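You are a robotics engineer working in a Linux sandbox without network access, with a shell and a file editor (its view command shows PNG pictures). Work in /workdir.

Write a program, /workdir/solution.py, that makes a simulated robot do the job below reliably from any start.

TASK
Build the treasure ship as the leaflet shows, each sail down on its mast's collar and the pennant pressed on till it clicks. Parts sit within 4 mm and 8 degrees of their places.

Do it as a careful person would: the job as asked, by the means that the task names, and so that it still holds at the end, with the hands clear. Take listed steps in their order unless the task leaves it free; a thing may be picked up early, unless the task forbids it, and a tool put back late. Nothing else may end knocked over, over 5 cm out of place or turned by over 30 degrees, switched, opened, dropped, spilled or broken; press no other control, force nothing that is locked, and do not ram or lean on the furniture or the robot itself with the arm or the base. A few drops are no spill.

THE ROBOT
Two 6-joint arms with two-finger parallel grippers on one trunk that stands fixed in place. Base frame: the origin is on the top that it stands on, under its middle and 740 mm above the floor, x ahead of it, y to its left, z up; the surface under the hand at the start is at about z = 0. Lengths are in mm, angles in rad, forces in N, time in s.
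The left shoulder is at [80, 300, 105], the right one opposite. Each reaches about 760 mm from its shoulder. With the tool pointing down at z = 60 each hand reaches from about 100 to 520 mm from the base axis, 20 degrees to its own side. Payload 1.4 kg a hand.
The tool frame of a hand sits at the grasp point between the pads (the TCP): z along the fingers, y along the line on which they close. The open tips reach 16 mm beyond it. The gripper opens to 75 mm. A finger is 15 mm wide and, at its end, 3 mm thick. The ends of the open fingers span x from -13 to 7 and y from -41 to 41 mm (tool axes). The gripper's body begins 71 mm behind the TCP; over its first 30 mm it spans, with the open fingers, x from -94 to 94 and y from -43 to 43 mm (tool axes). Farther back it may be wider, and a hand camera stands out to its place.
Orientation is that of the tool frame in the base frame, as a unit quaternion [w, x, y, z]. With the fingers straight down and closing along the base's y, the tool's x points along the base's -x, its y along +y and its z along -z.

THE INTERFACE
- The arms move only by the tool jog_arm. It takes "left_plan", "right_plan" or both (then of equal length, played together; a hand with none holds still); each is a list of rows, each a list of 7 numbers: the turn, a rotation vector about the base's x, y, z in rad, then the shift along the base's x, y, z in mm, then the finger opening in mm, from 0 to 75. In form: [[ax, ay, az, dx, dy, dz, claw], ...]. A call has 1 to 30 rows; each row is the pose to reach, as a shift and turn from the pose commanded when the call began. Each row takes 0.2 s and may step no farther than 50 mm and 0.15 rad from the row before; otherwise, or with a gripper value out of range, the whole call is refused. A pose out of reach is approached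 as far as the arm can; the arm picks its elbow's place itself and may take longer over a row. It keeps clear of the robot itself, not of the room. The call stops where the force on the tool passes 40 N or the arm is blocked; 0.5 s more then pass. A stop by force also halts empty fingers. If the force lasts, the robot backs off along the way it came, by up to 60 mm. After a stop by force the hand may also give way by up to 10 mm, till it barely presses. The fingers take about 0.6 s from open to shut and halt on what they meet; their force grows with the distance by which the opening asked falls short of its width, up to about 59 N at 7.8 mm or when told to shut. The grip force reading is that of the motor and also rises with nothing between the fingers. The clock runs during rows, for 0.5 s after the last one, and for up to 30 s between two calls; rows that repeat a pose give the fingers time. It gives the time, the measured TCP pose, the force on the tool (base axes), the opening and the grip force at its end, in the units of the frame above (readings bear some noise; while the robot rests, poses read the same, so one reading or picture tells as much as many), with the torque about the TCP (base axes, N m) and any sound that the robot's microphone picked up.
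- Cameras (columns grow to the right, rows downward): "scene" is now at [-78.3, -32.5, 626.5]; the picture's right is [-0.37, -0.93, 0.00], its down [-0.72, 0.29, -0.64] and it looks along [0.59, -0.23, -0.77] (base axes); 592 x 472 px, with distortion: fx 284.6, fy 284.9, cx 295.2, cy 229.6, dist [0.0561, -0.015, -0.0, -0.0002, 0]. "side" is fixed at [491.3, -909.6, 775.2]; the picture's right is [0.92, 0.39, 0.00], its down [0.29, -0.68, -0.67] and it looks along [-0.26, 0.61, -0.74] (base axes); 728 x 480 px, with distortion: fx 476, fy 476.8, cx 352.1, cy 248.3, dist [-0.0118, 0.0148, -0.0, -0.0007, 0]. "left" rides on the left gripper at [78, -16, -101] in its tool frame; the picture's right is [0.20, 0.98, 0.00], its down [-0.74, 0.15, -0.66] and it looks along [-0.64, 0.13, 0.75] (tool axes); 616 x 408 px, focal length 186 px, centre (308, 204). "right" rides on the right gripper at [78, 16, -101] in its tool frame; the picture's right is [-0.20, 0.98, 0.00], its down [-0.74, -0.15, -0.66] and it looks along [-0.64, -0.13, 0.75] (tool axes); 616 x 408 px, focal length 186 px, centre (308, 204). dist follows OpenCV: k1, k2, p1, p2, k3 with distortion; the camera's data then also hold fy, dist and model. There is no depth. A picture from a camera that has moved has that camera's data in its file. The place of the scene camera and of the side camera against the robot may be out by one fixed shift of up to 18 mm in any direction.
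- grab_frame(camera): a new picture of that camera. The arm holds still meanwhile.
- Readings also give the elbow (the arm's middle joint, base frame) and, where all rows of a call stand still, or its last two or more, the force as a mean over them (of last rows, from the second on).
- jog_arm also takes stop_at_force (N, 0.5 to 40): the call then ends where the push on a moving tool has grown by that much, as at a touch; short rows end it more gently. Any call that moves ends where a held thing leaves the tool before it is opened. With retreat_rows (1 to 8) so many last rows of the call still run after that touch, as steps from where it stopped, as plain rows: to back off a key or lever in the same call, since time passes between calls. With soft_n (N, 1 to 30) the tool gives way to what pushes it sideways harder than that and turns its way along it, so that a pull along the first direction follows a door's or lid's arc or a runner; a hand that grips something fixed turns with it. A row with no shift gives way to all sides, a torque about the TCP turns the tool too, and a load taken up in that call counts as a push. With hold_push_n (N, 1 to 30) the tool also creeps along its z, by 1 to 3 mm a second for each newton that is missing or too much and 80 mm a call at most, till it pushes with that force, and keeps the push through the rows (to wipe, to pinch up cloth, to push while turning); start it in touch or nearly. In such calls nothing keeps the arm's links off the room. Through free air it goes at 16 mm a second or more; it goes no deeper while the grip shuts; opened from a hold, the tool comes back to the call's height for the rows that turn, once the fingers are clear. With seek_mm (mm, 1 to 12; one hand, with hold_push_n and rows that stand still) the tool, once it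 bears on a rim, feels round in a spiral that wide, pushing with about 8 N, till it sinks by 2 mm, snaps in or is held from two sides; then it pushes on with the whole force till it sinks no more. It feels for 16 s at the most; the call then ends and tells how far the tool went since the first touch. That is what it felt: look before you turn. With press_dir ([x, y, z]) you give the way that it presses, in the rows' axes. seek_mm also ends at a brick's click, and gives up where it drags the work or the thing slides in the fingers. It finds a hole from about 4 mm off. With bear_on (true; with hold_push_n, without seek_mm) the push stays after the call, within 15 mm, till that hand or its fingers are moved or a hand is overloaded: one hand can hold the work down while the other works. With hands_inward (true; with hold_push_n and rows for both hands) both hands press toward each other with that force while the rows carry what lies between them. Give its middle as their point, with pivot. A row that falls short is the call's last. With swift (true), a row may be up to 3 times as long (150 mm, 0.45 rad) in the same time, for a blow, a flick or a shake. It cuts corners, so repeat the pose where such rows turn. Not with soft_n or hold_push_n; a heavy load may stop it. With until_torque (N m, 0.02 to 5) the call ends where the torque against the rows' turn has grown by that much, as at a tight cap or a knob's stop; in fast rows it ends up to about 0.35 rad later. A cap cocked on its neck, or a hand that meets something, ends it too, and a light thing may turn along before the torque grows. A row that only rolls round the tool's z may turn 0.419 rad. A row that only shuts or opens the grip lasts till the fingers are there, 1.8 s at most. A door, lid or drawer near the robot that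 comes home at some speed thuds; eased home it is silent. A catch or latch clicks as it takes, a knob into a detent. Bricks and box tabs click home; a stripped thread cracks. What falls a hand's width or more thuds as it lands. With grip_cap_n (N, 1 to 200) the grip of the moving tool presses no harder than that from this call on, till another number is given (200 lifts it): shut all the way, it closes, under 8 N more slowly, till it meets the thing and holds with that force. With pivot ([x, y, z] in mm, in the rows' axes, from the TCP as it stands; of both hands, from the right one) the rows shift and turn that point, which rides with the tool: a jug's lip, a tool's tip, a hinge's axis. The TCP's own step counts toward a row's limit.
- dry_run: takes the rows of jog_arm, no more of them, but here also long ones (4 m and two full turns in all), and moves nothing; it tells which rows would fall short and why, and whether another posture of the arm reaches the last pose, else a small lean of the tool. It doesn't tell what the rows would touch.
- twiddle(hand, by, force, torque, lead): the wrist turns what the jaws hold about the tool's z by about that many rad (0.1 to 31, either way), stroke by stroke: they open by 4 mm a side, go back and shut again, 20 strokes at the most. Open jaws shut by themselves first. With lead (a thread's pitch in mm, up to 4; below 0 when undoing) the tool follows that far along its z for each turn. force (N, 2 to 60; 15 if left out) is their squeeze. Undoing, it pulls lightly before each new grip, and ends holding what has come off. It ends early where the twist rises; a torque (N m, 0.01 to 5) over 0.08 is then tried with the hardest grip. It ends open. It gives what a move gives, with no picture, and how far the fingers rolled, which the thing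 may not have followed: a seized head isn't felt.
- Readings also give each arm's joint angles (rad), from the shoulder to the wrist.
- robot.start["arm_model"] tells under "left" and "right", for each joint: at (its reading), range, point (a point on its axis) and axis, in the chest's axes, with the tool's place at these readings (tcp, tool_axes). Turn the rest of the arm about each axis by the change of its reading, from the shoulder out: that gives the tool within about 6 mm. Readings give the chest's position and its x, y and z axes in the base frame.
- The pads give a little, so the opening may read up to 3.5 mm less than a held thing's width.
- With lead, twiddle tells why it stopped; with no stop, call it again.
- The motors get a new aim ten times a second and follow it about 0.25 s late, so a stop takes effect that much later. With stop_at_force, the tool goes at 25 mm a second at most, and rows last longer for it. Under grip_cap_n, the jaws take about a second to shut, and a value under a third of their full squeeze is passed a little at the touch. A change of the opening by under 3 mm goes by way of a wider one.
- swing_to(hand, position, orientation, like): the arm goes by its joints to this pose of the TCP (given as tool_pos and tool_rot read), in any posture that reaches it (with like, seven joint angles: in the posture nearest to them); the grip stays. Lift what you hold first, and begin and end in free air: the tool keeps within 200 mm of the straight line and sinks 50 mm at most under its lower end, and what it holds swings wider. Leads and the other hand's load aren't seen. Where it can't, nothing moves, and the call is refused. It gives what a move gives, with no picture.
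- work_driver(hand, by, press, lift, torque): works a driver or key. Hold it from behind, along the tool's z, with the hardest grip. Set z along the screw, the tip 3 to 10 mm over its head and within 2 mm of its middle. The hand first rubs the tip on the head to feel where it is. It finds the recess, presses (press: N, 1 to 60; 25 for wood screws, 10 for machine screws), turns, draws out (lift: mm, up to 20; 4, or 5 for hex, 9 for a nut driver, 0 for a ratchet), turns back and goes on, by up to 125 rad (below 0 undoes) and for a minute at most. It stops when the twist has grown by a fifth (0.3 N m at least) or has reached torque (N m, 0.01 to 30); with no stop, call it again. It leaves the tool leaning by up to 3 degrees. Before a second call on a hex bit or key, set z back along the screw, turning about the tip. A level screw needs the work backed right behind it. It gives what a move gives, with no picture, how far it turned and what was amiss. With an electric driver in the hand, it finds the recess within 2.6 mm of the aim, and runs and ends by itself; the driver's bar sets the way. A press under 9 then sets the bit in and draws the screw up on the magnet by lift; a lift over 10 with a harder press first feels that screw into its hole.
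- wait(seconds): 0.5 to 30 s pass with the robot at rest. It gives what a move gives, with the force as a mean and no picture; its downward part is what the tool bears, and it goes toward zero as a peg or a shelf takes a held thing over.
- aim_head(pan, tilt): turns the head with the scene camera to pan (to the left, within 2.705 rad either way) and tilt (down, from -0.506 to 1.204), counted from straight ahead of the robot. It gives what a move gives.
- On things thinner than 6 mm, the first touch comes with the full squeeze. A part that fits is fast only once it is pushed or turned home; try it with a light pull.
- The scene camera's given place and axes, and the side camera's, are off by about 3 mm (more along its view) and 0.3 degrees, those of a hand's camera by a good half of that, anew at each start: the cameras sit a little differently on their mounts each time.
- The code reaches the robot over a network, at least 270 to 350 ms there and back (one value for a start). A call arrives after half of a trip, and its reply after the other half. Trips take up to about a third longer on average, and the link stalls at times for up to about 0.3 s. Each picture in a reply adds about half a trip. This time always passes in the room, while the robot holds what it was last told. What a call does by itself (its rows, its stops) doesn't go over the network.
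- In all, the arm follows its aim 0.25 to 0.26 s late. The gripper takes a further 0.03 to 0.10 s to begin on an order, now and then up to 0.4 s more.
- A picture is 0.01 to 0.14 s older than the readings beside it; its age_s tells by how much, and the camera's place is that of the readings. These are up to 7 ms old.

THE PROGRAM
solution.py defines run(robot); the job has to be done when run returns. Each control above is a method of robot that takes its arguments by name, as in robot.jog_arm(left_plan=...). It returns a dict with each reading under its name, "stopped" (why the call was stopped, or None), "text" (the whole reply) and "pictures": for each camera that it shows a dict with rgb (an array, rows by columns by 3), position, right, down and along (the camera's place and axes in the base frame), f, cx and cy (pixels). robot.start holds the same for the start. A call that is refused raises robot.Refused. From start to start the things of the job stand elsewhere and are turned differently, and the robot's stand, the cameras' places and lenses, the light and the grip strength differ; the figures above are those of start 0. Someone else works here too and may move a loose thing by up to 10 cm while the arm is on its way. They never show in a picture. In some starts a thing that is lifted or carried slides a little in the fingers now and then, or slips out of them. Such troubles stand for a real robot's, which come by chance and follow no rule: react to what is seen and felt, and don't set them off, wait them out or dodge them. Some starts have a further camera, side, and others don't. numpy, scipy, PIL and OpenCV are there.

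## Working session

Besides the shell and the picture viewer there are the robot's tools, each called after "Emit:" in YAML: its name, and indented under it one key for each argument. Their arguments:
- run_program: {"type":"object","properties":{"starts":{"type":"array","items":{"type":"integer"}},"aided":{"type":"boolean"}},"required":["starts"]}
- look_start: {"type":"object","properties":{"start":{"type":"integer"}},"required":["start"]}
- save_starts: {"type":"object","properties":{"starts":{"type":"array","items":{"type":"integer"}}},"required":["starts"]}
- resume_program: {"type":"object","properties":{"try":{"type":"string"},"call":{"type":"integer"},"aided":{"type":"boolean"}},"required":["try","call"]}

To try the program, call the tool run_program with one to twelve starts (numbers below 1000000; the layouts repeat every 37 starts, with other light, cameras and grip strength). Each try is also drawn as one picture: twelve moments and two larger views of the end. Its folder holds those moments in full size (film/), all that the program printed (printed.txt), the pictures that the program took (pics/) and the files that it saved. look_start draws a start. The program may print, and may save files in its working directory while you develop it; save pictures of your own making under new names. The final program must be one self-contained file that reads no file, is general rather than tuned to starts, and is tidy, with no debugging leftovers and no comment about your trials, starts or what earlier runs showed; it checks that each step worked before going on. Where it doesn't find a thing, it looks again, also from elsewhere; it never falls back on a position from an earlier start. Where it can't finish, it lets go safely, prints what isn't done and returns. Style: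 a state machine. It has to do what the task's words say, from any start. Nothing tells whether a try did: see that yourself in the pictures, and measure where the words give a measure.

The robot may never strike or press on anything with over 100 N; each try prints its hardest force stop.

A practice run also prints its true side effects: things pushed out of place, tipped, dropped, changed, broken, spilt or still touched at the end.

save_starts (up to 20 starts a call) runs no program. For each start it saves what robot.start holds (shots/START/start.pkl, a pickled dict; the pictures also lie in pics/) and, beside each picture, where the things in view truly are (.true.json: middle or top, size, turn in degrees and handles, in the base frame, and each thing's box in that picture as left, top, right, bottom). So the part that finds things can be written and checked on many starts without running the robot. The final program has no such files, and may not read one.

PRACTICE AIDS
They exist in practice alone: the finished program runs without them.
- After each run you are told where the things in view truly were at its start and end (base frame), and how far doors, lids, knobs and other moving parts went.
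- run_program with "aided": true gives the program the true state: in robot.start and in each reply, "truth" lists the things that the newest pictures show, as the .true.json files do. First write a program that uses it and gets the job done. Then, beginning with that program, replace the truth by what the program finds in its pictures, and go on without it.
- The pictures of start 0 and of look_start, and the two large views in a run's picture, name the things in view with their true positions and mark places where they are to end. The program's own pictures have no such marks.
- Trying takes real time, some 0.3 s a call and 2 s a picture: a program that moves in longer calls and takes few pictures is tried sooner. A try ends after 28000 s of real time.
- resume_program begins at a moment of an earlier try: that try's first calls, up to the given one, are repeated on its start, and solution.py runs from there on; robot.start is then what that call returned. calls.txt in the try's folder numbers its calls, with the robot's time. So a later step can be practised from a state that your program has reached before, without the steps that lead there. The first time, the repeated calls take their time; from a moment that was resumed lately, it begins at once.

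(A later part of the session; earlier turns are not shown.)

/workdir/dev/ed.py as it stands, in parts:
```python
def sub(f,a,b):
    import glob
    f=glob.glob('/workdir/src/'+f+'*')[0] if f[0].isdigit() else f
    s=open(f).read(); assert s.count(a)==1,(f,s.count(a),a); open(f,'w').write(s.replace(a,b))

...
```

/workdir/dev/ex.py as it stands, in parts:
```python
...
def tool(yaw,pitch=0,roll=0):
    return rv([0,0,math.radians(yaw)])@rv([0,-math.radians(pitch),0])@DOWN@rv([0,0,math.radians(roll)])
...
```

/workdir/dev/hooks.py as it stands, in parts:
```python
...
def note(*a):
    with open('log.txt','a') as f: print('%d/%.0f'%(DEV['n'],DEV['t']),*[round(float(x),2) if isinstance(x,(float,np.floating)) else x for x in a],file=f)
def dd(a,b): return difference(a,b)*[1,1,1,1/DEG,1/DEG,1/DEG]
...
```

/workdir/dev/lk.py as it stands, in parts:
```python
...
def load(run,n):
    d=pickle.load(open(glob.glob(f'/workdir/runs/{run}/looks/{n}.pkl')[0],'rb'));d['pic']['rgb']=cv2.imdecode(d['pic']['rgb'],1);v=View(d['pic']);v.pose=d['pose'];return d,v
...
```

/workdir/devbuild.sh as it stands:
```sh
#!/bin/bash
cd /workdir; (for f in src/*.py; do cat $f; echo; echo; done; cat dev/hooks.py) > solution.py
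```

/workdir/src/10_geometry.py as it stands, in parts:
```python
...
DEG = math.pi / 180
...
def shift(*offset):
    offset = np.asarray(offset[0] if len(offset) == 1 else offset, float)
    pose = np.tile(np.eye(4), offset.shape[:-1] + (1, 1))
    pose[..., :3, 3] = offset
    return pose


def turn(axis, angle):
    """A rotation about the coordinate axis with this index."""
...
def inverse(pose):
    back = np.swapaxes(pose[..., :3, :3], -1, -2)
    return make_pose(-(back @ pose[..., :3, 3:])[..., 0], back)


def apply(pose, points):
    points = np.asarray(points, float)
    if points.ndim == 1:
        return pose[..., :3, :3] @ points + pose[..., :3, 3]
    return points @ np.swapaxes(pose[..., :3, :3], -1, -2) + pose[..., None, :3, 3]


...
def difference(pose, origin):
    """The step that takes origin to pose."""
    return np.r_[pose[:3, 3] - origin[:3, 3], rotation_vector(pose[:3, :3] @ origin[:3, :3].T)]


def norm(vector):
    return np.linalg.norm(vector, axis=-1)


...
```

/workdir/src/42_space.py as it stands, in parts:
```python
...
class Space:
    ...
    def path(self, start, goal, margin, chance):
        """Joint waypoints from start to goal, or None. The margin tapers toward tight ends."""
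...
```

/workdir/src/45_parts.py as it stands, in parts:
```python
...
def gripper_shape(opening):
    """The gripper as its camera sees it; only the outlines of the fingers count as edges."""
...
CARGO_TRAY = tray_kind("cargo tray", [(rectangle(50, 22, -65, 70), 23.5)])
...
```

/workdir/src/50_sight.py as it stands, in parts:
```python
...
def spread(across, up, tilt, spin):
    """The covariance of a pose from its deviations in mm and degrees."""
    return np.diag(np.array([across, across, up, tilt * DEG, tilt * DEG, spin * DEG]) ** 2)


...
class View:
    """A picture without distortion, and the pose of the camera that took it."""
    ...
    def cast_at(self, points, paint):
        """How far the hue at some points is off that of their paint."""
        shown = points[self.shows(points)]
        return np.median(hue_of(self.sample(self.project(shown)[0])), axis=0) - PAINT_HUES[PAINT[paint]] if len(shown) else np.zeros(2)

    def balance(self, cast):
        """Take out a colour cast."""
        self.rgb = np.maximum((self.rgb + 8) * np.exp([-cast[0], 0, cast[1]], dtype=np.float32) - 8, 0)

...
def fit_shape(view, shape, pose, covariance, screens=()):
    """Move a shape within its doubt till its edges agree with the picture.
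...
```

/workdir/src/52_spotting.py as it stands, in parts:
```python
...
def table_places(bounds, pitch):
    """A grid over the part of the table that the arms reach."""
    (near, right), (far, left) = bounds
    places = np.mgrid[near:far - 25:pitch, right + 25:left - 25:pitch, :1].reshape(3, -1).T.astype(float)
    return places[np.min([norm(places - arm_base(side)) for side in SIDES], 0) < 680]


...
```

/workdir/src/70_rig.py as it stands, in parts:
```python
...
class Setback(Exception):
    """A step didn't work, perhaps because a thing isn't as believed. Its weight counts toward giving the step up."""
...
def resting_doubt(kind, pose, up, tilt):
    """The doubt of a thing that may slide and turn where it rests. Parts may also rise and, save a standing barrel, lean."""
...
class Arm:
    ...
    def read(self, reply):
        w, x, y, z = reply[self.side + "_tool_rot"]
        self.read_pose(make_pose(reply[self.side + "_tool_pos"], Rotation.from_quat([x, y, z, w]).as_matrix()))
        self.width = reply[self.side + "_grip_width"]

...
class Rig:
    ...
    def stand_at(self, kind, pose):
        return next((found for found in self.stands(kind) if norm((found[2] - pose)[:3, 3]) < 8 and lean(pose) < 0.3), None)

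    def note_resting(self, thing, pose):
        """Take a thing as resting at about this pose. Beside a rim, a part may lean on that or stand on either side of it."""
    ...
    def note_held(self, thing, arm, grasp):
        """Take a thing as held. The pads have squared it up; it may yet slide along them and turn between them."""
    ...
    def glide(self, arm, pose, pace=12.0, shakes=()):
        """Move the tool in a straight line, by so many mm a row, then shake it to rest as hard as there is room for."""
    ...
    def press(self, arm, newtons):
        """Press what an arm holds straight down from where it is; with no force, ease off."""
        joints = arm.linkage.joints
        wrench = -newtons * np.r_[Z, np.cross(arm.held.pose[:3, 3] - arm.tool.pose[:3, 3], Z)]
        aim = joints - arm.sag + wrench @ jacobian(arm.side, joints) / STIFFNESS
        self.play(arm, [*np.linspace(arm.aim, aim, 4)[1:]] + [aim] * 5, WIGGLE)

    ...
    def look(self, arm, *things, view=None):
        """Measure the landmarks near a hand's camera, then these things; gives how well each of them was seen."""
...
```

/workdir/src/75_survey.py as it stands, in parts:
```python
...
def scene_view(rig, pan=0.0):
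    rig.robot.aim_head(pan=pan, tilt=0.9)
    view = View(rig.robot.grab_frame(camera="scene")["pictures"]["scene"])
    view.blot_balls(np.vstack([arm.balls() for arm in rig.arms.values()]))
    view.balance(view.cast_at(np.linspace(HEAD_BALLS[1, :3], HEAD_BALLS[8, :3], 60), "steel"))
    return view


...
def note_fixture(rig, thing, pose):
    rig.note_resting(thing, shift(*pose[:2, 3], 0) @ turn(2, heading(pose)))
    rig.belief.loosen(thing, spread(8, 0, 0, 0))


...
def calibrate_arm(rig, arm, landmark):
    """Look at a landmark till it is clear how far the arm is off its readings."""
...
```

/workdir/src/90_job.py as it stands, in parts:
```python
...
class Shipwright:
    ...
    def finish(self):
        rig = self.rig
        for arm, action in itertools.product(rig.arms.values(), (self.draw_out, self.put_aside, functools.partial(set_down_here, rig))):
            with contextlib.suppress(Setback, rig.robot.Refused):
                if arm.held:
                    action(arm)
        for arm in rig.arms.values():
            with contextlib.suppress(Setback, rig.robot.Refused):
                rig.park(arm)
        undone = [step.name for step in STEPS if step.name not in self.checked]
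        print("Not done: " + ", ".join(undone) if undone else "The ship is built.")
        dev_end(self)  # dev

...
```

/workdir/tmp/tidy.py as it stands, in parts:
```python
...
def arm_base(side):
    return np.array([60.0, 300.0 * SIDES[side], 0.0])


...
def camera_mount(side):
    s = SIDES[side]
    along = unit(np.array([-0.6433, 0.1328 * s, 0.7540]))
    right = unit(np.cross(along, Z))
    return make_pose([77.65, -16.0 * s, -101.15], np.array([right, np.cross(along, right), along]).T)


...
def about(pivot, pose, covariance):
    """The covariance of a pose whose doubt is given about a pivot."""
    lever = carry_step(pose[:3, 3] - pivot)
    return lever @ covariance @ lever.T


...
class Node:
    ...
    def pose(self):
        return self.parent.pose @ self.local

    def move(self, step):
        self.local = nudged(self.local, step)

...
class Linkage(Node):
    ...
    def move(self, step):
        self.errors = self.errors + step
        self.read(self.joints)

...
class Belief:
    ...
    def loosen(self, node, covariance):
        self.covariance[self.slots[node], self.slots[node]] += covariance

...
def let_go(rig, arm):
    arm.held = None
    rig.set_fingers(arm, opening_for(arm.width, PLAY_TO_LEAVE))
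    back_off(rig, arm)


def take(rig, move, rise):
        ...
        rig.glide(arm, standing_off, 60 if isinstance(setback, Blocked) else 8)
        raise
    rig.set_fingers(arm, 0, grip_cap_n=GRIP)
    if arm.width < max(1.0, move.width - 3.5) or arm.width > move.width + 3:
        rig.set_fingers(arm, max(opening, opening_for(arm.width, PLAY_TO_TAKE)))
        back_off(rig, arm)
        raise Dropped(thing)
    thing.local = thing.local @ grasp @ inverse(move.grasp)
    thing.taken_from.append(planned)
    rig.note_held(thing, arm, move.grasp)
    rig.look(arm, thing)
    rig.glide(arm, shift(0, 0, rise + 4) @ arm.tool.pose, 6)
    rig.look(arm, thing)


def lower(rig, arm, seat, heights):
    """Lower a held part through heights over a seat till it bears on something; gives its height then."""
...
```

View /workdir/tmp/a.png

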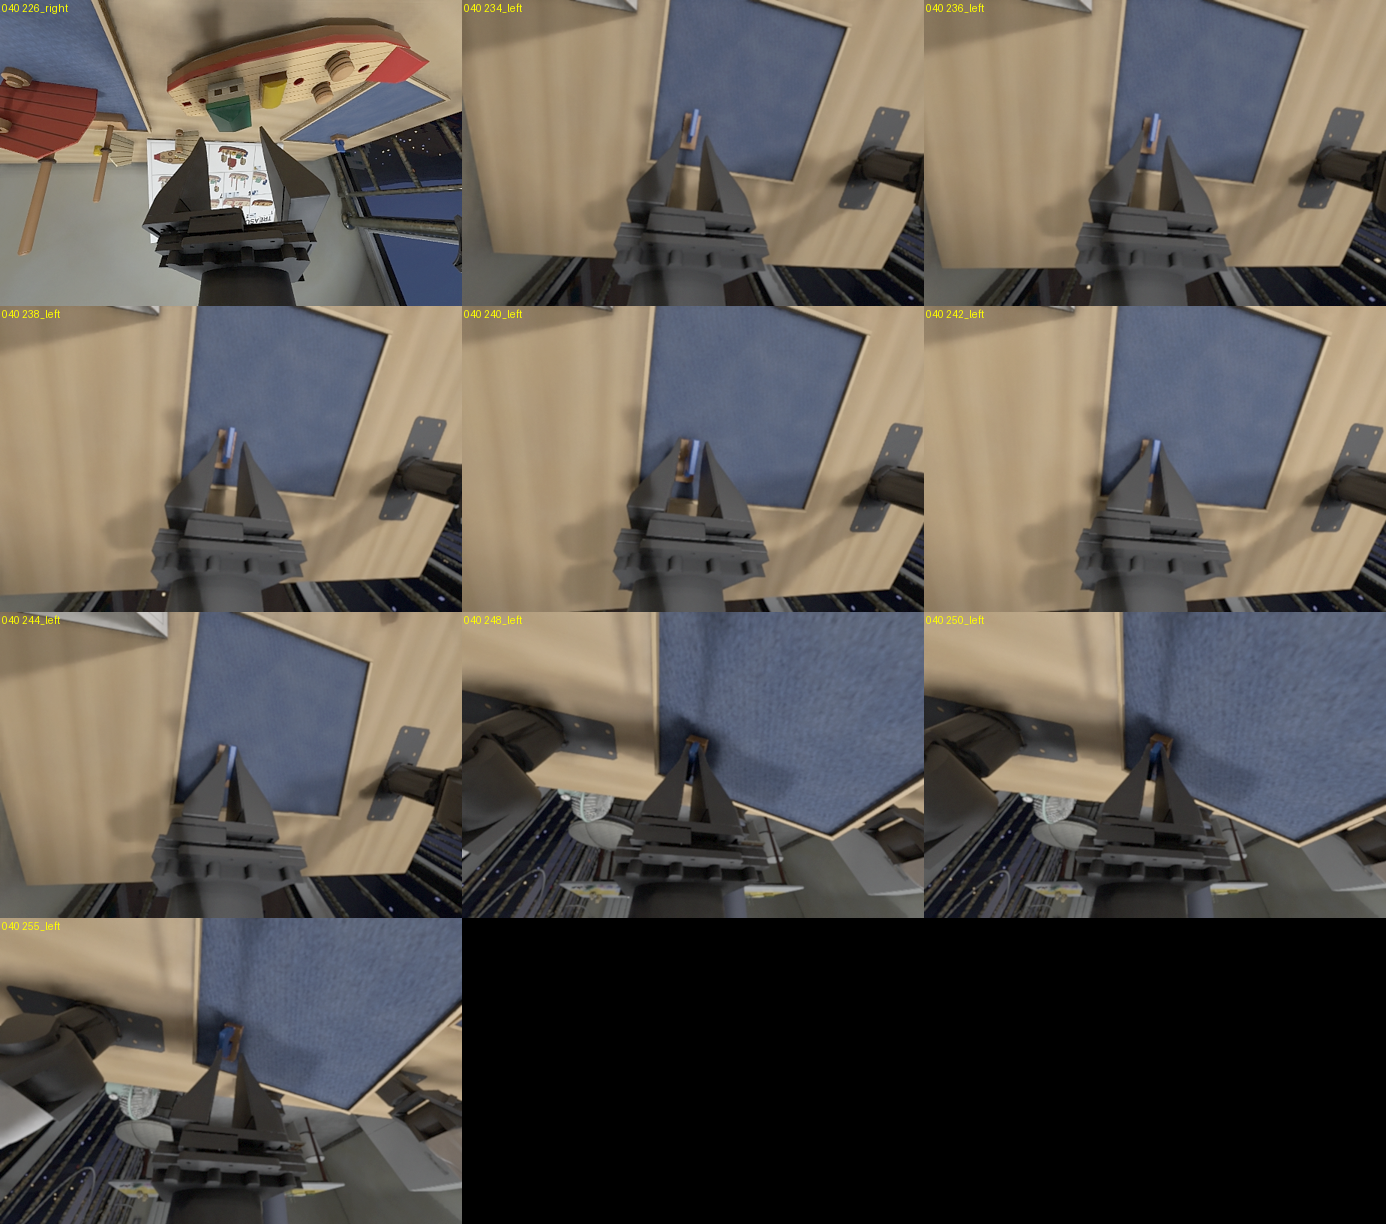

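```bash
cd /workdir && grep -n -i "tray\|STANDS\|LANDMARKS\|Stand\|HOVER\|LIFT" src/45_parts.py src/60_grasps.py src/80_plans.py | cut -c1-220; grep -n "def find_fixture_again" -A42 src/75_survey.py; cat tmp/st.py; grep -n "def fit_shape" -A60 src/50_sight.py
```

```text
src/45_parts.py:5:DECK, TRAY_FLOOR = 40.0, 8.0
src/45_parts.py:131:def tray_kind(name, fittings):
src/45_parts.py:134:    fittings = [prism(outline, TRAY_FLOOR, top, "wood", 0.5) for outline, top in fittings]
src/45_parts.py:135:    return Kind(name, Shape([prism(rectangle(249, 259), 0.5, TRAY_FLOOR, "felt")] + rims + fittings, pitch=3.0), 1 if fittings else 4)
src/45_parts.py:163:RIGGING_TRAY = tray_kind("rigging tray", [(rectangle(180, 30, 0, 85), 25.8)] + [(circle(7, x, y, 10), 23) for x, y in PEGS])
src/45_parts.py:164:CARGO_TRAY = tray_kind("cargo tray", [(rectangle(50, 22, -65, 70), 23.5)])
src/45_parts.py:165:BARE_TRAY = tray_kind("tray", [])
src/45_parts.py:166:MASTS, SAILS, TRAYS = (SHORT_MAST, TALL_MAST), (SMALL_SAIL, LARGE_SAIL), (RIGGING_TRAY, CARGO_TRAY)
src/45_parts.py:167:LANDMARKS = (HULL, *TRAYS)
src/45_parts.py:187:STANDS = [Step(kind.name, kind, tray.name, (x, y, TRAY_FLOOR), depth, (depth,))
src/45_parts.py:188:          for kinds, tray, places, depth in ((SAILS, RIGGING_TRAY, PEGS, 15), (MASTS, RIGGING_TRAY, RACK_HOLES, 18),
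src/45_parts.py:189:                                             ([RUDDER], CARGO_TRAY, [(-44.7, 70)], 15.5)) for kind in kinds for x, y in places]
src/60_grasps.py:5:STAND_OFF, LIFT, HOVER = 50.0, 35.0, 16.0
src/60_grasps.py:22:        too_deep = (z < -44) | ((z < 24 - STAND_OFF) & (np.abs(x) < 14))
src/60_grasps.py:65:        stages = np.array([at, at @ shift(0, 0, -STAND_OFF / 2), at @ shift(0, 0, -STAND_OFF)]
src/80_plans.py:45:    berths += [(place[:3, 3], np.eye(4), 0.0) for _, _, place in rig.stands(kind) if not lying and kind is not RUDDER]
src/80_plans.py:61:        self.starts = [self.start(thing.pose, 0.0, LIFT if thing.parent is World else step.clear + HOVER)]
src/80_plans.py:64:        self.end = self.station(seats, step.clear + HOVER, PLAY_TO_LEAVE, apply(seat, step.entries[0] * Z), 0.8 * np.abs(swings))
src/80_plans.py:73:        return self.station(pose @ self.thing.kind.symmetries, LIFT, PLAY_TO_TAKE, apply(pose, self.thing.shape.middle), risk)
src/80_plans.py:75:    def start(self, pose, risk, rise=LIFT, aside=0.0):
src/80_plans.py:160:    costs = [grasp_costs(arm, grasps_of(thing.kind), poses, obstacles, LIFT, PLAY_TO_TAKE, thing.middle)[0] for arm in rig.arms.values()]
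src/80_plans.py:170:        costs, picks = grasp_costs(arm, grasps, shift(0, 0, 3) @ poses, rig.obstacles(thing), LIFT, PLAY_TO_LEAVE, pose[:3, 3])
src/80_plans.py:196:            tools = stroke_tools(pose, chosen, point, angles) @ shift(np.outer((0, -0.5, -1), STAND_OFF * Z))
131:def find_fixture_again(rig, thing):
132-    """Look for the hull or a tray that has been moved; what lay on it is taken to have gone along."""
133-    old, riders = thing.pose, [other for other in rig.things if other.kind.pinches
134-                               and (np.abs(apply(inverse(thing.pose), other.middle)) < thing.shape.high)[:2].all()]
135-    top = max(apply(other.pose, other.shape.corners)[:, 2].max() for other in riders + [thing])
136-    rig.landmarks[thing], rig.unexplored = SEEN, [block(*2 * thing.shape.high[:2] + 160, top, old)]
137-    for arm in sorted(rig.arms.values(), key=lambda arm: norm(arm.tool.pose[:3, 3] - thing.middle)):
138-        with contextlib.suppress(Setback):
139-            rig.park(arm)
140-    rig.unexplored, view = [], scene_view(rig)
141-    places = table_places(rig.table, 9)
142-    poses = EdgeMaps(view.halved(), []).spot(thing.kind, [np.eye(4)], places[norm(places - old[:3, 3]) < 250], 6, 4)
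143-    alike = [pose for pose in poses if abs(heading(inverse(old) @ pose)) < 0.7]
144-    poses = [old] + [shift(pose[:3, 3]) @ turn(2, heading(old)) for pose in poses] + alike
145-    sighting, score = max((sighting_of(view, thing.kind, pose, ROUGHLY, []) for pose in poses), key=lambda found: found[1])
146-    if score < 0.35:
147-        raise Setback(f"the {thing.kind.name} isn't found")
148-    note_fixture(rig, thing, sighting.pose)
149-    riders = [other for other in riders if other.parent is World]
150-    for other in riders:
151-        other.local, other.parent = inverse(old) @ other.local, thing
152-    calibrate_arm(rig, min(rig.arms.values(), key=lambda arm: (bool(arm.held), norm(arm_base(arm.side) - thing.middle))), thing)
153-    for other in riders:
154-        rig.note_resting(other, other.pose)
155-
156-
157-def calibrate_arm(rig, arm, landmark):
158-    """Look at a landmark till it is clear how far the arm is off its readings."""
159-    used = []
160-    for _ in range(4):
161-        with contextlib.suppress(Setback):
162-            point_camera_at(rig, landmark.shape, landmark.pose, 290, arms=[arm], ignored=[landmark], used=used)
163-            if rig.look(arm, landmark)[0] > 0.6:
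164-                return
165-        used.append(arm.camera.pose[:3, 3])
166-
167-
168-def table_view(rig, arm):
169-    """A hand camera's view without the robot."""
170-    view = rig.hand_view(arm)
171-    view.blot_balls(np.vstack([FIXED_BALLS - (0, 0, 0, 6), rig.other(arm).balls()]))
172-    view.blot(view.clear, arm.gripper()[0].solids, arm.tool.pose)
173-    return view
import sys; sys.path.insert(0,'/workdir/dev')
from lib import *
import glob
os.chdir('/workdir/tmp')
def state(run,n):
    d='/workdir/runs/'+run.replace('_','_start')+'/states/'
    m=max(k for k in (int(f[:-4]) for f in os.listdir(d)) if k<=n)
    job,st=dev_load(d+'%d.pkl'%m);rig=job.rig
    rig.__dict__.setdefault('landmarks',{})
    rig.leeway=lambda arm,pose,o:None if Space(arm,hand_balls(arm.side,WIDE_OPEN),[]).gaps_to_robot(arm.aim_for(pose))[0].min()<2 else 1.0
    return job,rig
def why(run,n,name):
    job,rig=state(run,n);s=[s for s in STEPS if s.name==name][0]
    print(run,name,{k:(a.linkage.errors[:6]/DEG).round(1) for k,a in rig.arms.items()})
    for th in [t for t in rig.things if t.kind is s.kind and t not in job.fitted.values()]:
        p=Planner(rig,th,s,job.bearer(s).pose@shift(s.seat),[]);m=p.best()
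        print(' at',th.pose[:3,3],'yaw %.0f lean %.0f'%(heading(th.pose)/DEG,lean(th.pose)/DEG),'low %.1f'%apply(th.pose,th.shape.corners)[:,2].min(),'first',np.isfinite(p.first.costs).sum(1),'last',np.isfinite(p.last.costs).sum(1),'stations',len(p.stations),'cost',m.cost)
    return p
if __name__=='__main__':
    for a in sys.argv[1:]:
        r,n,name=a.split(':');why(r,int(n),name)
193:def fit_shape(view, shape, pose, covariance, screens=()):
194-    """Move a shape within its doubt till its edges agree with the picture.
195-
196-    A seventh unknown is the share of a pixel by which blur swells or shrinks the outline.
197-    """
198-    doubt = np.pad(covariance, (0, 1)) + np.diag([0] * 6 + [SWELL ** 2])
199-    prior, taken = np.linalg.inv(doubt), np.zeros(7)
200-    for widest in (30.0, 1.2, 0.5):
201-        edges = Edges(view, shape, nudged(pose, taken[:6]), screens)
202-        if edges.count < Edges.FEWEST:
203-            return Sighting(pose, covariance, 0.0, 0.0, 0)
204-        pixels = float(np.clip(np.sqrt(((edges.jacobian @ doubt) * edges.jacobian).sum(1).mean()), 0.5, widest))
205-        if pixels > 9 and edges.count > 150:
206-            taken[:6] = difference(fit_shape(view.halved(), shape, pose, covariance, screens).pose, pose)
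207-            continue
208-        edges.search(math.ceil(2.8 * min(pixels, 12) + 1.5))
209-        steps, blur = np.zeros((1, 7)), float(np.clip(0.3 * pixels, 1.0, 3.5))
210-        if widest > 2:
211-            draws = np.random.default_rng(0).normal(size=(int(60 + 30 * min(pixels, 9) ** 2), 7)) @ np.linalg.cholesky(doubt).T
212-            steps = np.vstack([steps, draws[np.argsort(-edges.rough_support(draws, blur))[:14]]])
213-        for blur in np.geomspace(1.3 * blur, 0.7, 9 if widest > 2 else 5):
214-            matrix, vector = edges.equations(steps, blur)
215-            steps = np.linalg.solve(matrix + prior, (vector - prior @ taken)[..., None])[..., 0]
216-        support = edges.support(steps, edges.leeway)
217-        best = np.argmax(support - 0.004 * (((steps + taken) @ prior) * (steps + taken)).sum(1))
218-        taken[:6] = difference(nudged(nudged(pose, taken[:6]), steps[best, :6]), pose)
219-    important = shape.importance[edges.index] == shape.importance.max()
220-    telltale = edges.match(edges.jacobian @ steps[best], edges.leeway)[0] @ important / (important.sum() + 3)
221-    return Sighting(nudged(pose, taken[:6]), np.linalg.inv(matrix[best] + prior)[:6, :6], support[best], telltale, edges.count)
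222-
223-
224-def is_plain(view, patch, pose, screens):
225-    """Whether a flat patch is free of lines, or else hidden."""
226-    patch = patch[view.shows(apply(pose, patch), screens)]
227-    if len(patch) < 30:
228-        return True
229-    (x, y, _), shades = patch.T, np.log(view.sample(view.project(apply(pose, patch))[0]).mean(1) + 8)
230-    shading = np.c_[np.ones_like(x), x, y, x * x, x * y, y * y]
231-    return np.std(shades - shading @ np.linalg.lstsq(shading, shades, rcond=None)[0]) < 0.085
232-
233-
234-def paint_agreement(view, shape, pose, screens):
235-    """How well the picture's colours agree with those of a shape's faces."""
236-    points = apply(pose, shape.skin)
237-    facing = (shape.skin_normals @ pose[:3, :3].T * unit(view.eye - points)).sum(1)
238-    weights = np.maximum(facing, 0) * view.shows(points, screens)
239-    return likeness(view.sample(view.project(points)[0]), shape.skin_paints) @ weights / (weights.sum() + 1e-6)
```

```bash
cd /workdir && ls runs | tail -42 | tr '\n' ' '; cat lg; ls runs/039_start272 | head; grep -n "in hand" -B3 runs/039_start272/log.txt 2>/dev/null | cut -c1-200 | head -30
```

```text
029_start176 029_start177 029_start218 030_start161 030_start198 030_start235 031_start11 031_start12 032_start11 033_start161 033_start198 034_start161 034_start198 035_start263 035_start265 035_start266 035_start272 035_start276 035_start278 035_start282 035_start283 035_start289 035_start291 035_start293 035_start295 036_start272 037_start180 037_start272 038_start272 039_start272 040_start300 040_start305 040_start308 040_start309 040_start313 040_start320 040_start324 040_start328 040_start329 040_start333 040_start335 040_start336 #!/bin/bash
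# lg RUN_START from to [pattern]
d=runs/${1%_*}_start${1#*_}
awk -F/ -v a=$2 -v b=$3 '$1>=a && $1<=b' /workdir/$d/log.txt | grep -v "stops so far" | grep -E "${4:-.}" | sed 's/rigging tray/rig/; s/cargo tray/cargo/; s/  */ /g' | cut -c1-${W:-190}
calls.txt
film
film.png
log.txt
looks
pics
printed.txt
s.pkl
solution.py
states
40-188/551 grasp [-0.4 -0.8  0.7] 18.8 20
41-189/551 look l | hull 0.92 e1.9,-2.0,0.0 y-0 t0/0 z0 | rigging tray 0.77  | barrel 0.84 e2.8,-2.6,-0.2 y0 t76/76 z32
42-191/554 look l | hull 0.93 e1.9,-2.0,0.0 y-0 t0/0 z0 | rigging tray 0.83  | barrel 0.84 e2.1,-1.8,-0.2 y0 t77/76 z67
43:191/554 in hand [-0.3 -0.   0.7  0.   0.1 -0. ] 18.8
--
71-218/619 grasp [-0.2 -0.1 -0. ] 18.7 20
72-219/619 look l | hull 0.91 e2.3,-1.2,0.0 y0 t0/0 z0 | rigging tray 0.89  | barrel 0.87 e1.4,-1.3,0.4 y0 t82/81 z35
73-221/622 look l | hull 0.91 e2.3,-1.3,0.0 y0 t0/0 z0 | rigging tray 0.89  | cargo tray 0.93  | barrel 0.87 e1.6,-0.9,0.7 y0 t82/81 z71
74:221/622 in hand [-0.3 -0.  -0.1  0.  -0.2 -0. ] 18.7
```

```bash
cd /workdir && cat > tmp/drop.py <<'E'
import glob,re,numpy as np
rows=[]
for f in sorted(glob.glob('runs/0[2-3]*/log.txt')):
    L=open(f).read().split('\n')
    for i,l in enumerate(L):
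        if ' in hand ' in l:
            looks=[x for x in L[max(0,i-4):i] if ' look ' in x][-2:]
            if len(looks)<2: continue
            q=[dict((m[0].strip(),float(m[1])) for m in re.findall(r'\| ([a-z ]+?) (nan|-?[\d.]+)',x)) for x in looks]
            part=list(q[1])[-1]
            for k in ('hull','rigging tray','cargo tray'):
                if k in q[0] and k in q[1]: rows.append((q[1][k]-q[0][k],q[0][k],q[1][k],k,part,f[5:-8],l.split()[0]))
print(len(rows))
for part,k in (('rudder','cargo tray'),('short mast','rigging tray'),('tall mast','rigging tray'),('large sail','rigging tray'),('small sail','rigging tray')):
    r=sorted(x for x in rows if x[3]==k and x[4]==part and not np.isnan(x[0]))
    print(part,len(r),sum(1 for x in rows if x[3]==k and x[4]==part and np.isnan(x[0])),'after pct',np.percentile([x[2] for x in r],[0,5,50]))
    for x in r[:4]: print('   %.2f'%x[0],x[1:])
print('all');
for x in sorted(x for x in rows if not np.isnan(x[0]))[:10]: print('   %.2f'%x[0],x[1:])
E
python tmp/drop.py
cat > tmp/t313.py <<'E'
from st import *
import json
from PIL import Image
def pic(run,n,side):
    f=f'/workdir/runs/{run}/pics/{n:03d}_{side}'
    j=json.load(open(f+'.json'));j['rgb']=np.asarray(Image.open(f+'.png').convert('RGB'));return j
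tray=shift(339,225,0)@turn(2,-93*DEG)
v=View(pic('040_start313',242,'left'));w=View(pic('040_start313',244,'left'))
def scr(v): 
    T=v.pose@inverse(camera_mount('left'));return [(gripper_shape(4),T)]
for x in (v,w): x.balance(0.8*x.cast_at(apply(scr(x)[0][1],scr(x)[0][0].skin),'any'))
best=None
for s in (1,2):
    d=about(v.eye,tray,spread(6*s,6*s,3*s,3*s))
    a=fit_shape(v,CARGO_TRAY.shape,tray,d,scr(v));print(a.quality,a.telltale,a.count,difference(a.pose,tray))
    if best is None or a.quality>best.quality: best=a
P=best.pose
for s in (0.5,1,2,4):
  for share in (0.003,1,6):
    d=about(w.eye,P,spread(1.4*s,1.4*s,.4*s,.4*s))+share*resting_doubt(CARGO_TRAY,P,1,3.5)
    a=fit_shape(w,CARGO_TRAY.shape,P,d,scr(w));print(s,share,'%.2f %.2f'%(a.quality,a.telltale),a.count,difference(a.pose,P).round(2))
E
cd tmp && python t313.py; grep -n "def note_fixture" -A12 ../src/75_survey.py; sed -n 1,60p ../src/60_grasps.py | grep -n "def lie_apart\|def opening_for" ; grep -n "RUDDER = \|def rudder" -A14 ../src/45_parts.py | cut -c1-200 | head -40
```

```text
653
rudder 51 0 after pct [0.73 0.79 0.86]
   -0.05 (0.91, 0.86, 'cargo tray', 'rudder', '027_start99', '284/821')
   -0.03 (0.76, 0.73, 'cargo tray', 'rudder', '021_start66', '213/533')
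   -0.03 (0.82, 0.79, 'cargo tray', 'rudder', '027_start91', '215/601')
   -0.02 (0.81, 0.79, 'cargo tray', 'rudder', '021_start55', '232/592')
short mast 95 0 after pct [0.5  0.74 0.82]
   -0.10 (0.6, 0.5, 'rigging tray', 'short mast', '021_start39', '1107/2625')
   -0.10 (0.88, 0.78, 'rigging tray', 'short mast', '021_start41', '314/756')
   -0.09 (0.84, 0.75, 'rigging tray', 'short mast', '024_start85', '305/789')
   -0.08 (0.82, 0.74, 'rigging tray', 'short mast', '027_start78', '320/842')
tall mast 47 0 after pct [0.81  0.823 0.86 ]
   -0.04 (0.86, 0.82, 'rigging tray', 'tall mast', '027_start123', '278/687')
   -0.03 (0.84, 0.81, 'rigging tray', 'tall mast', '027_start83', '325/968')
   -0.02 (0.86, 0.84, 'rigging tray', 'tall mast', '024_start79', '272/691')
   -0.02 (0.86, 0.84, 'rigging tray', 'tall mast', '024_start89', '256/658')
large sail 59 0 after pct [0.48 0.65 0.74]
   -0.10 (0.58, 0.48, 'rigging tray', 'large sail', '021_start39', '1271/3038')
   -0.07 (0.84, 0.77, 'rigging tray', 'large sail', '028_start175', '461/1178')
   -0.06 (0.85, 0.79, 'rigging tray', 'large sail', '021_start73', '903/2047')
   -0.05 (0.77, 0.72, 'rigging tray', 'large sail', '024_start85', '477/1203')
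small sail 57 0 after pct [0.44  0.698 0.82 ]
   -0.08 (0.86, 0.78, 'rigging tray', 'small sail', '021_start71', '342/839')
   -0.07 (0.84, 0.77, 'rigging tray', 'small sail', '024_start89', '370/927')
   -0.06 (0.88, 0.82, 'rigging tray', 'small sail', '027_start94', '355/943')
   -0.05 (0.92, 0.87, 'rigging tray', 'small sail', '021_start39', '1171/2777')
all
   -0.10 (0.8, 0.7, 'hull', 'barrel', '024_start80', '79/283')
   -0.10 (0.58, 0.48, 'rigging tray', 'large sail', '021_start39', '1271/3038')
   -0.10 (0.6, 0.5, 'rigging tray', 'short mast', '021_start39', '1107/2625')
   -0.10 (0.82, 0.72, 'hull', 'chest', '021_start65', '134/393')
   -0.10 (0.88, 0.78, 'rigging tray', 'short mast', '021_start41', '314/756')
   -0.09 (0.8, 0.71, 'cargo tray', 'barrel', '028_start181', '150/568')
   -0.09 (0.84, 0.75, 'rigging tray', 'short mast', '024_start85', '305/789')
   -0.08 (0.79, 0.71, 'hull', 'large sail', '021_start41', '449/1075')
   -0.08 (0.82, 0.74, 'rigging tray', 'short mast', '027_start78', '320/842')
   -0.08 (0.83, 0.75, 'rigging tray', 'short mast', '027_start123', '309/752')
0.8745741117241564 0.8679617399408303 366 [ 1.6  4.4 -1.2 -0.  -0.1 -0. ]
0.4687127509422391 0.452698858721563 350 [10.4  0.4  5.4 -0.  -0.1 -0. ]
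0.5 0.003 0.16 0.17 412 [ 0.   1.6 -0.6  0.  -0.  -0. ]
0.5 1 0.44 0.41 401 [ 9.1  2.8  0.5 -0.  -0.  -0.1]
0.5 6 0.58 0.53 403 [14.7  8.   1.9 -0.  -0.  -0.1]
1 0.003 0.19 0.19 407 [ 0.1  3.6 -0.7  0.  -0.  -0. ]
1 1 0.60 0.59 402 [14.1  2.3  0.8 -0.  -0.  -0.1]
1 6 0.60 0.55 400 [14.1  9.5  4.1 -0.  -0.  -0.1]
2 0.003 0.48 0.41 405 [ 8.5  9.   5.5  0.  -0.  -0. ]
2 1 0.61 0.60 398 [13.2  4.3  4.3  0.  -0.  -0.1]
2 6 0.60 0.55 403 [13.4 11.3  7.2 -0.  -0.  -0.1]
4 0.003 0.65 0.63 403 [ 9.7 15.  20.   0.1 -0.  -0. ]
4 1 0.65 0.63 401 [ 9.7 14.9 19.9  0.1 -0.  -0. ]
4 6 0.72 0.69 403 [ 8.1 13.9 24.6  0.1 -0.1 -0. ]
93:def note_fixture(rig, thing, pose):
94-    rig.note_resting(thing, shift(*pose[:2, 3], 0) @ turn(2, heading(pose)))
95-    rig.belief.loosen(thing, spread(8, 0, 0, 0))
96-
97-
98-def fixture_sightings(rig, view, kind):
99-    """The score, the fit and the kind of what may be such a fixture, away from the known ones. A tray may turn out to be the other."""
100-    maps, places = EdgeMaps(view.halved(), rig.bodies()), table_places(rig.table, 9)
101-    for thing in rig.things:
102-        places = places[norm((places - thing.middle)[:, :2]) > (240 if thing.kind in TRAYS else 130)]
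103-    if kind in TRAYS:
104-        kinds = [tray for tray in TRAYS if all(thing.kind is not tray for thing in rig.things)]
105-        return tray_sightings(view, kinds, maps.spot(BARE_TRAY, [np.eye(4)], places, 5, 3))
27:def opening_for(width, play):
86:def rudder_kind():
87-    pieces = [rectangle(30.7, 21.7, -7.35, 44.75), rectangle(9.4, 17.7, 0, 25.05),
88-              [(-35, 0), (-15.2, 0), (-15.2, 38.2), (-22.7, 38.2), (-35, 28.3)]]
89-    pinches = [Pinch((x, 0, z), Y, 6, cost) for x, z, cost in ((-6, 46, 0), (-16, 46, 0.3), (1, 49, 0.4), (-26, 24, 1), (-25, 9, 1))]
90-    return Kind("rudder", Shape([plate(piece, -3, 3, "blue", 0.85) for piece in pieces]), 1,
91-                pinches + [Pinch((-7.35, 0, 47), X, 30.7, 1), Pinch((-25.1, 0, 8), X, 19.8, 2)])
92-
93-
94-def mast_kind(name, diameter, collar, length):
95-    shaft, tip = circle(diameter - 0.2), circle(diameter - 3.3)
96-    solids = [stack([(tip, 0), (shaft, 3.5), (shaft, length - 3.8), (tip, length - 0.3)], "wood", 0.3),
97-              prism(circle(diameter + 6.5), collar - 4, collar - 0.1, "dark", 0.6)]
98-    shape, heights = Shape(solids), [collar - 25] + list(np.linspace(collar + 20, length - 8, 4))
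99-    shape.importance[np.abs(shape.points[:, 2:] - (1, collar - 2, length - 1)).min(1) < 3] = 3
100-    return Kind(name, shape, Kind.ROUND, [Pinch((0, 0, z), Y, diameter, abs(z - collar - 20) / 60) for z in heights])
```

```bash
cd /workdir && grep -l "hull isn't found\|tray isn't found" runs/*/printed.txt; grep -c "hull isn't seen\|tray isn't seen" runs/0[2-4]*/printed.txt | grep -v ":0"; grep -n "calibrate_arm\|unexplored" src/*.py | cut -c1-170; grep -n "def scene_view" -A14 src/75_survey.py; cat dev/ed.py
```

```text
runs/040_start313/printed.txt
runs/021_start39/printed.txt:1
runs/040_start313/printed.txt:8
src/70_rig.py:145:        self.things, self.unexplored, self.table = [], [], None
src/70_rig.py:160:        return Space(arm, arm.hand(), self.obstacles(arm.held) + self.unexplored, self.other(arm).balls() + (0, 0, 0, 15))
src/70_rig.py:306:            self.unexplored.append(block(20, 20, 20, ahead))
src/75_survey.py:136:    rig.landmarks[thing], rig.unexplored = SEEN, [block(*2 * thing.shape.high[:2] + 160, top, old)]
src/75_survey.py:140:    rig.unexplored, view = [], scene_view(rig)
src/75_survey.py:152:    calibrate_arm(rig, min(rig.arms.values(), key=lambda arm: (bool(arm.held), norm(arm_base(arm.side) - thing.middle))), thing)
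src/75_survey.py:157:def calibrate_arm(rig, arm, landmark):
src/75_survey.py:224:        rig.unexplored = hiding_places(rig, missing) if around is None else []
src/75_survey.py:239:        self.rig.unexplored = []
src/75_survey.py:333:    rig.unexplored = hiding_places(rig, parts, 90)
src/75_survey.py:335:        calibrate_arm(rig, arm, hull)
58:def scene_view(rig, pan=0.0):
59-    rig.robot.aim_head(pan=pan, tilt=0.9)
60-    view = View(rig.robot.grab_frame(camera="scene")["pictures"]["scene"])
61-    view.blot_balls(np.vstack([arm.balls() for arm in rig.arms.values()]))
62-    view.balance(view.cast_at(np.linspace(HEAD_BALLS[1, :3], HEAD_BALLS[8, :3], 60), "steel"))
63-    return view
64-
65-
66-def find_table(rig):
67-    """Raise the arms where they are, and fence the table off from the room around it."""
68-    for arm in rig.arms.values():
69-        rig.calibrate_camera(arm)
70-        rig.follow(arm, [arm.joints, RAISED + arm.joints * (1, 0, 0, 0, 0, 1)])
71-        rig.calibrate_camera(arm)
72-    rig.table = (_, right), (far, left) = table_bounds(scene_view(rig))
def sub(f,a,b):
    import glob
    f=glob.glob('/workdir/src/'+f+'*')[0] if f[0].isdigit() else f
    s=open(f).read(); assert s.count(a)==1,(f,s.count(a),a); open(f,'w').write(s.replace(a,b))

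def cut(f,a,b,new):
    import glob;p=glob.glob(f'/workdir/src/{f}*')[0];s=open(p).read();i=s.index(a);j=s.index(b,i) if b else len(s);open(p,'w').write(s[:i]+new+s[j:])
```

```bash
cd /workdir && cat > tmp/e1.py <<'E'
import sys; sys.path.insert(0,'/workdir/dev')
from ed import *
sub('85','''    thing.taken_from.append(planned)
    rig.note_held(thing, arm, move.grasp)
    rig.look(arm, thing)
    rig.glide(arm, shift(0, 0, rise + 4) @ arm.tool.pose, 6)
    rig.look(arm, thing)
    note("in hand", dd(thing.local, inverse(move.grasp)), arm.width)  # dev
''','''    stand = rig.stand_at(thing.kind, thing.pose)
    rig.note_held(thing, arm, move.grasp)
    rig.look(arm, thing)
    lift(rig, arm, rise + 4, stand and stand[0])
    thing.taken_from.append(planned)
    note("in hand", dd(thing.local, inverse(move.grasp)), arm.width)  # dev


def lift(rig, arm, height, tray):
    """Lift a held part. If it sticks in its stand and the tray comes along, set both back and let go."""
    thing, start, before = arm.held, arm.held.pose, dict(rig.landmarks)
    raised, tray_pose = shift(0, 0, height) @ arm.tool.pose, tray and tray.pose
    rig.glide(arm, raised, 6)
    rig.look(arm, thing)
    if not tray or rig.landmarks[tray] > before[tray] - 0.2:
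        return
    tray.local = tray_pose
    rig.belief.loosen(tray, tray.play)
    if lower(rig, arm, start, (8, -6)) < 6:
        rig.press(arm, 0)
        rig.look(arm, thing)
        rig.note_resting(thing, tray.pose @ inverse(tray_pose) @ start)
        let_go(rig, arm)
        raise Setback(f"the {thing.kind.name} sticks in its stand")
    rig.glide(arm, raised, 6)
    rig.look(arm, thing)
''')
sub('75','''    rig.unexplored, view = [], scene_view(rig)
    places = table_places(rig.table, 9)
''','''    view, places = scene_view(rig), table_places(rig.table, 9)
''')
sub('75','''    if score < 0.35:
        raise Setback(f"the {thing.kind.name} isn't found")
    note_fixture(rig, thing, sighting.pose)
''','''    nearest = min(rig.arms.values(), key=lambda arm: (bool(arm.held), norm(arm_base(arm.side) - thing.middle)))
    if score < 0.35 and not calibrate_arm(rig, nearest, thing):
        raise Setback(f"the {thing.kind.name} isn't found", weight=math.inf)
    rig.unexplored = []
    note_fixture(rig, thing, sighting.pose if score >= 0.35 else thing.pose)
''')
sub('75','''    calibrate_arm(rig, min(rig.arms.values(), key=lambda arm: (bool(arm.held), norm(arm_base(arm.side) - thing.middle))), thing)
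''','''    calibrate_arm(rig, nearest, thing)
''')
sub('75','''how far the arm is off its readings."""''','''how far the arm is off its readings; tells whether it was seen."""''')
sub('75','''            if rig.look(arm, landmark)[0] > 0.6:
                return
        used.append(arm.camera.pose[:3, 3])
''','''            if rig.look(arm, landmark)[0] > 0.6:
                return True
        used.append(arm.camera.pose[:3, 3])
    return False
''')
sub('90','''        rig = self.rig
        for arm, action in''','''        rig = self.rig
        rig.landmarks.clear()
        for arm, action in''')
E
python tmp/e1.py; grep -n "taken_from" src/*.py | cut -c1-200; ./devbuild.sh; python -c "import solution"
```

```text
src/70_rig.py:54:        self.kind, self.shape, self.play, self.taken_from = kind, kind.shape, np.zeros((6, 6)), []
src/80_plans.py:47:    return [(pose, risk + 4 * sum(not lie_apart(thing, pose, earlier) for earlier in thing.taken_from)) for spot, rest, risk in berths
src/85_handling.py:52:    thing.taken_from.append(planned)
```

Emit:
run_program:
  starts: [313]
  aided: true

```text
start 313: the program ran to its end; ended at 1525 s after 613 calls; force stops 0; side effects: none; picture: runs/041_start313/film.png
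truly, at the start (base frame, mm): ship hull middle [246.0, -78.0, 29.0], turned 118.0 degrees; short mast middle [410.0, -315.0, 81.0], turned -90.0 degrees; small sail middle [517.0, -337.0, 37.0], turned 31.0 degrees; tall mast middle [411.0, -381.0, 108.0], turned -89.0 degrees; large sail middle [331.0, -348.0, 58.0], turned -90.0 degrees; short mast middle [410.0, -455.0, 81.0], turned -90.0 degrees; small sail middle [456.0, -186.0, 37.0], turned -71.0 degrees; ship cabin middle [356.0, 273.0, 22.0], turned -48.0 degrees; cabin roof middle [328.0, 174.0, 21.0], turned -48.0 degrees; treasure chest middle [445.0, -66.0, 15.0], turned -154.0 degrees; barrel middle [413.0, -12.0, 15.0], turned 135.0 degrees; barrel middle [159.0, 235.0, 15.0], turned -176.0 degrees; rudder middle [412.0, 279.0, 36.0], turned -93.0 degrees; masthead pennant middle [582.0, -393.0, 13.0], turned -121.0 degrees; ship cargo tray middle [339.0, 225.0, 12.0], turned -93.0 degrees; ship rigging tray middle [325.0, -385.0, 13.0], turned -90.0 degrees
truly, at the end (base frame, mm): ship hull middle [246.0, -78.0, 29.0], turned 118.0 degrees; short mast middle [201.0, 3.0, 89.0], turned -57.0 degrees; small sail middle [208.0, -12.0, 119.0], turned 119.0 degrees; tall mast middle [237.0, -62.0, 116.0], turned -27.0 degrees; large sail middle [249.0, -87.0, 149.0], turned 118.0 degrees; short mast middle [297.0, -172.0, 89.0], turned -54.0 degrees; small sail middle [304.0, -188.0, 119.0], turned 120.0 degrees; ship cabin middle [279.0, -138.0, 54.0], turned -61.0 degrees; cabin roof middle [279.0, -138.0, 74.0], turned -61.0 degrees; treasure chest middle [253.0, -90.0, 45.0], turned -62.0 degrees; barrel middle [203.0, -40.0, 45.0], turned 118.0 degrees; barrel middle [238.0, -21.0, 45.0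], turned -147.0 degrees; rudder middle [314.0, -202.0, 34.0], turned 118.0 degrees; masthead pennant middle [244.0, -76.0, 219.0], turned 118.0 degrees; ship cargo tray middle [341.0, 232.0, 12.0], turned -93.0 degrees; ship rigging tray middle [325.0, -385.0, 13.0], turned -90.0 degrees
The ship is built.
613 2302 220 832
```

```bash
cd /workdir; ls -l --time-style=full-iso runs/041_start313 | cut -c24-; grep -n "rudder" runs/041_start313/log.txt | grep -n "STATE\|MOVE\|move" | cut -c1-200 | head; grep -n "STATE fetch rudder" -A14 runs/041_start313/log.txt | grep -v "stops so far" | sed 's/rigging tray/rig/; s/cargo tray/cargo/; s/  */ /g' | cut -c1-200 | head -40; uptime; nproc
```

```text
t   13021 1970-01-01 00:00:00.000000000 +0000 calls.txt
t    4096 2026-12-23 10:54:56.719557247 +0000 film
t 1197995 1970-01-01 00:00:00.000000000 +0000 film.png
t   40826 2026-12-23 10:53:46.929782808 +0000 log.txt
t    4096 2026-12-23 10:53:41.871560608 +0000 looks
t   20480 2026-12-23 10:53:41.403613684 +0000 pics
t      36 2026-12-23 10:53:46.929782808 +0000 printed.txt
t  149426 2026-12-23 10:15:23.527547308 +0000 solution.py
t    4096 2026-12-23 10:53:41.878478518 +0000 states
t    4065 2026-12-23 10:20:34.439649862 +0000 suspects.txt
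2:223:223/622 ===== move rudder left w 6.0 at [-4.7  0.  50.2] [ 0.5  0.  -0.9] pitch [29, 9] from [411. 263.   8.] to [ 73.  89. -10.] 0
3:224:223/622 STATE fetch rudder
11:238:238/653 STATE lay_down rudder
15:245:249/681 STATE choose rudder
16:248:252/690 ===== move rudder right w 6.0 at [-30.    0.   33.3] [ 0.3  0.  -1. ] pitch [25, 15] from [74. 86. -9.] LAST [ 305. -194.    6.] 118
17:249:252/690 STATE fetch rudder
25:263:267/721 STATE fit rudder
31:277:284/768 STATE check rudder
33:279:285/768 STATE choose rudder
224:223/622 STATE fetch rudder
225-225/626 look l | cargo 0.89 | rudder 0.74 e-1.2,-2.4,0.2 y-0 t2/1 z7
226-227/630 look l | cargo 0.88 | rudder 0.70 e-1.4,-2.3,0.5 y-1 t3/1 z7
227-227/630 sag [ 0.7 -0.1 3.1 -3.9 -0. -7.1]
228-229/634 look l | cargo 0.87 | rudder 0.72 e-1.0,-2.3,0.3 y-1 t3/1 z7
229-229/634 sag [ 2.8 1.9 -0.9 3.6 1.5 2.1]
230-231/638 look l | cargo 0.82 | rudder 0.67 e-0.9,-2.1,0.2 y-0 t2/1 z7
231-231/638 sag [-0.6 1.2 4. -2.3 -1.2 -3.1]
232-232/641 grasp [-0.8 -0.1 -0.5] 5.3 6.0
233-233/641 look l | cargo 0.87 | rudder 0.88 e-0.5,-1.9,-0.1 y0 t2/2 z8
234-235/645 look l | cargo 0.47* | rudder 0.86 e-0.6,-2.1,0.1 y0 t3/2 z51
235-236/650 lower 8 [ 1.1 -0.2 15.4 0. -0.8 0.1]
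236-238/653 look l | cargo 0.91 | rudder 0.92 e-0.5,-3.1,0.3 y1 t3/2 z58
237-238/653 in hand [-0.9 -0. -0. -0. 0.2 -0. ] 5.3
238-238/653 STATE lay_down rudder
--
249:252/690 STATE fetch rudder
250-255/699 look r | cargo 0.88 | rudder 0.73 e-1.3,-4.8,0.7 y-2 t41/41 z-15
251-257/703 look r | cargo 0.89 | rudder 0.68 e-1.1,-4.8,0.8 y-2 t41/41 z-15
252-257/703 sag [ 3.5 1.6 5.9 -3.1 1.9 2.7]
253-259/707 look r | cargo 0.86 | rudder 0.70 e-1.2,-4.7,0.8 y-2 t41/41 z-15
254-259/707 sag [ 2.1 6.1 1.2 -2.2 3.6 4.7]
255-261/711 look r | rudder 0.75 e-1.4,-4.8,0.7 y-3 t41/41 z-15
256-261/711 sag [2.7 0.6 1.3 0.1 1. 2.1]
257-263/715 look r | rudder 0.77 e-1.2,-4.7,0.7 y-5 t41/41 z-15
258-263/715 sag [ 2.6 2.7 -3. 1.2 1.8 1.3]
259-264/718 grasp [-0.6 -0.9 0.7] 5.3 6.0
260-265/718 look r | rudder 0.79 e-1.6,-3.1,0.8 y0 t41/41 z-15
261-267/721 look r | cargo 0.90 | rudder 0.85 e-2.3,-2.8,0.9 y0 t42/42 z19
262-267/721 in hand [-0.1 0.1 1. -0. 0.2 0. ] 5.3
263-267/721 STATE fit rudder
 10:55:29 up 21:30,  0 users,  load average: 0.07, 0.05, 0.09
2
```

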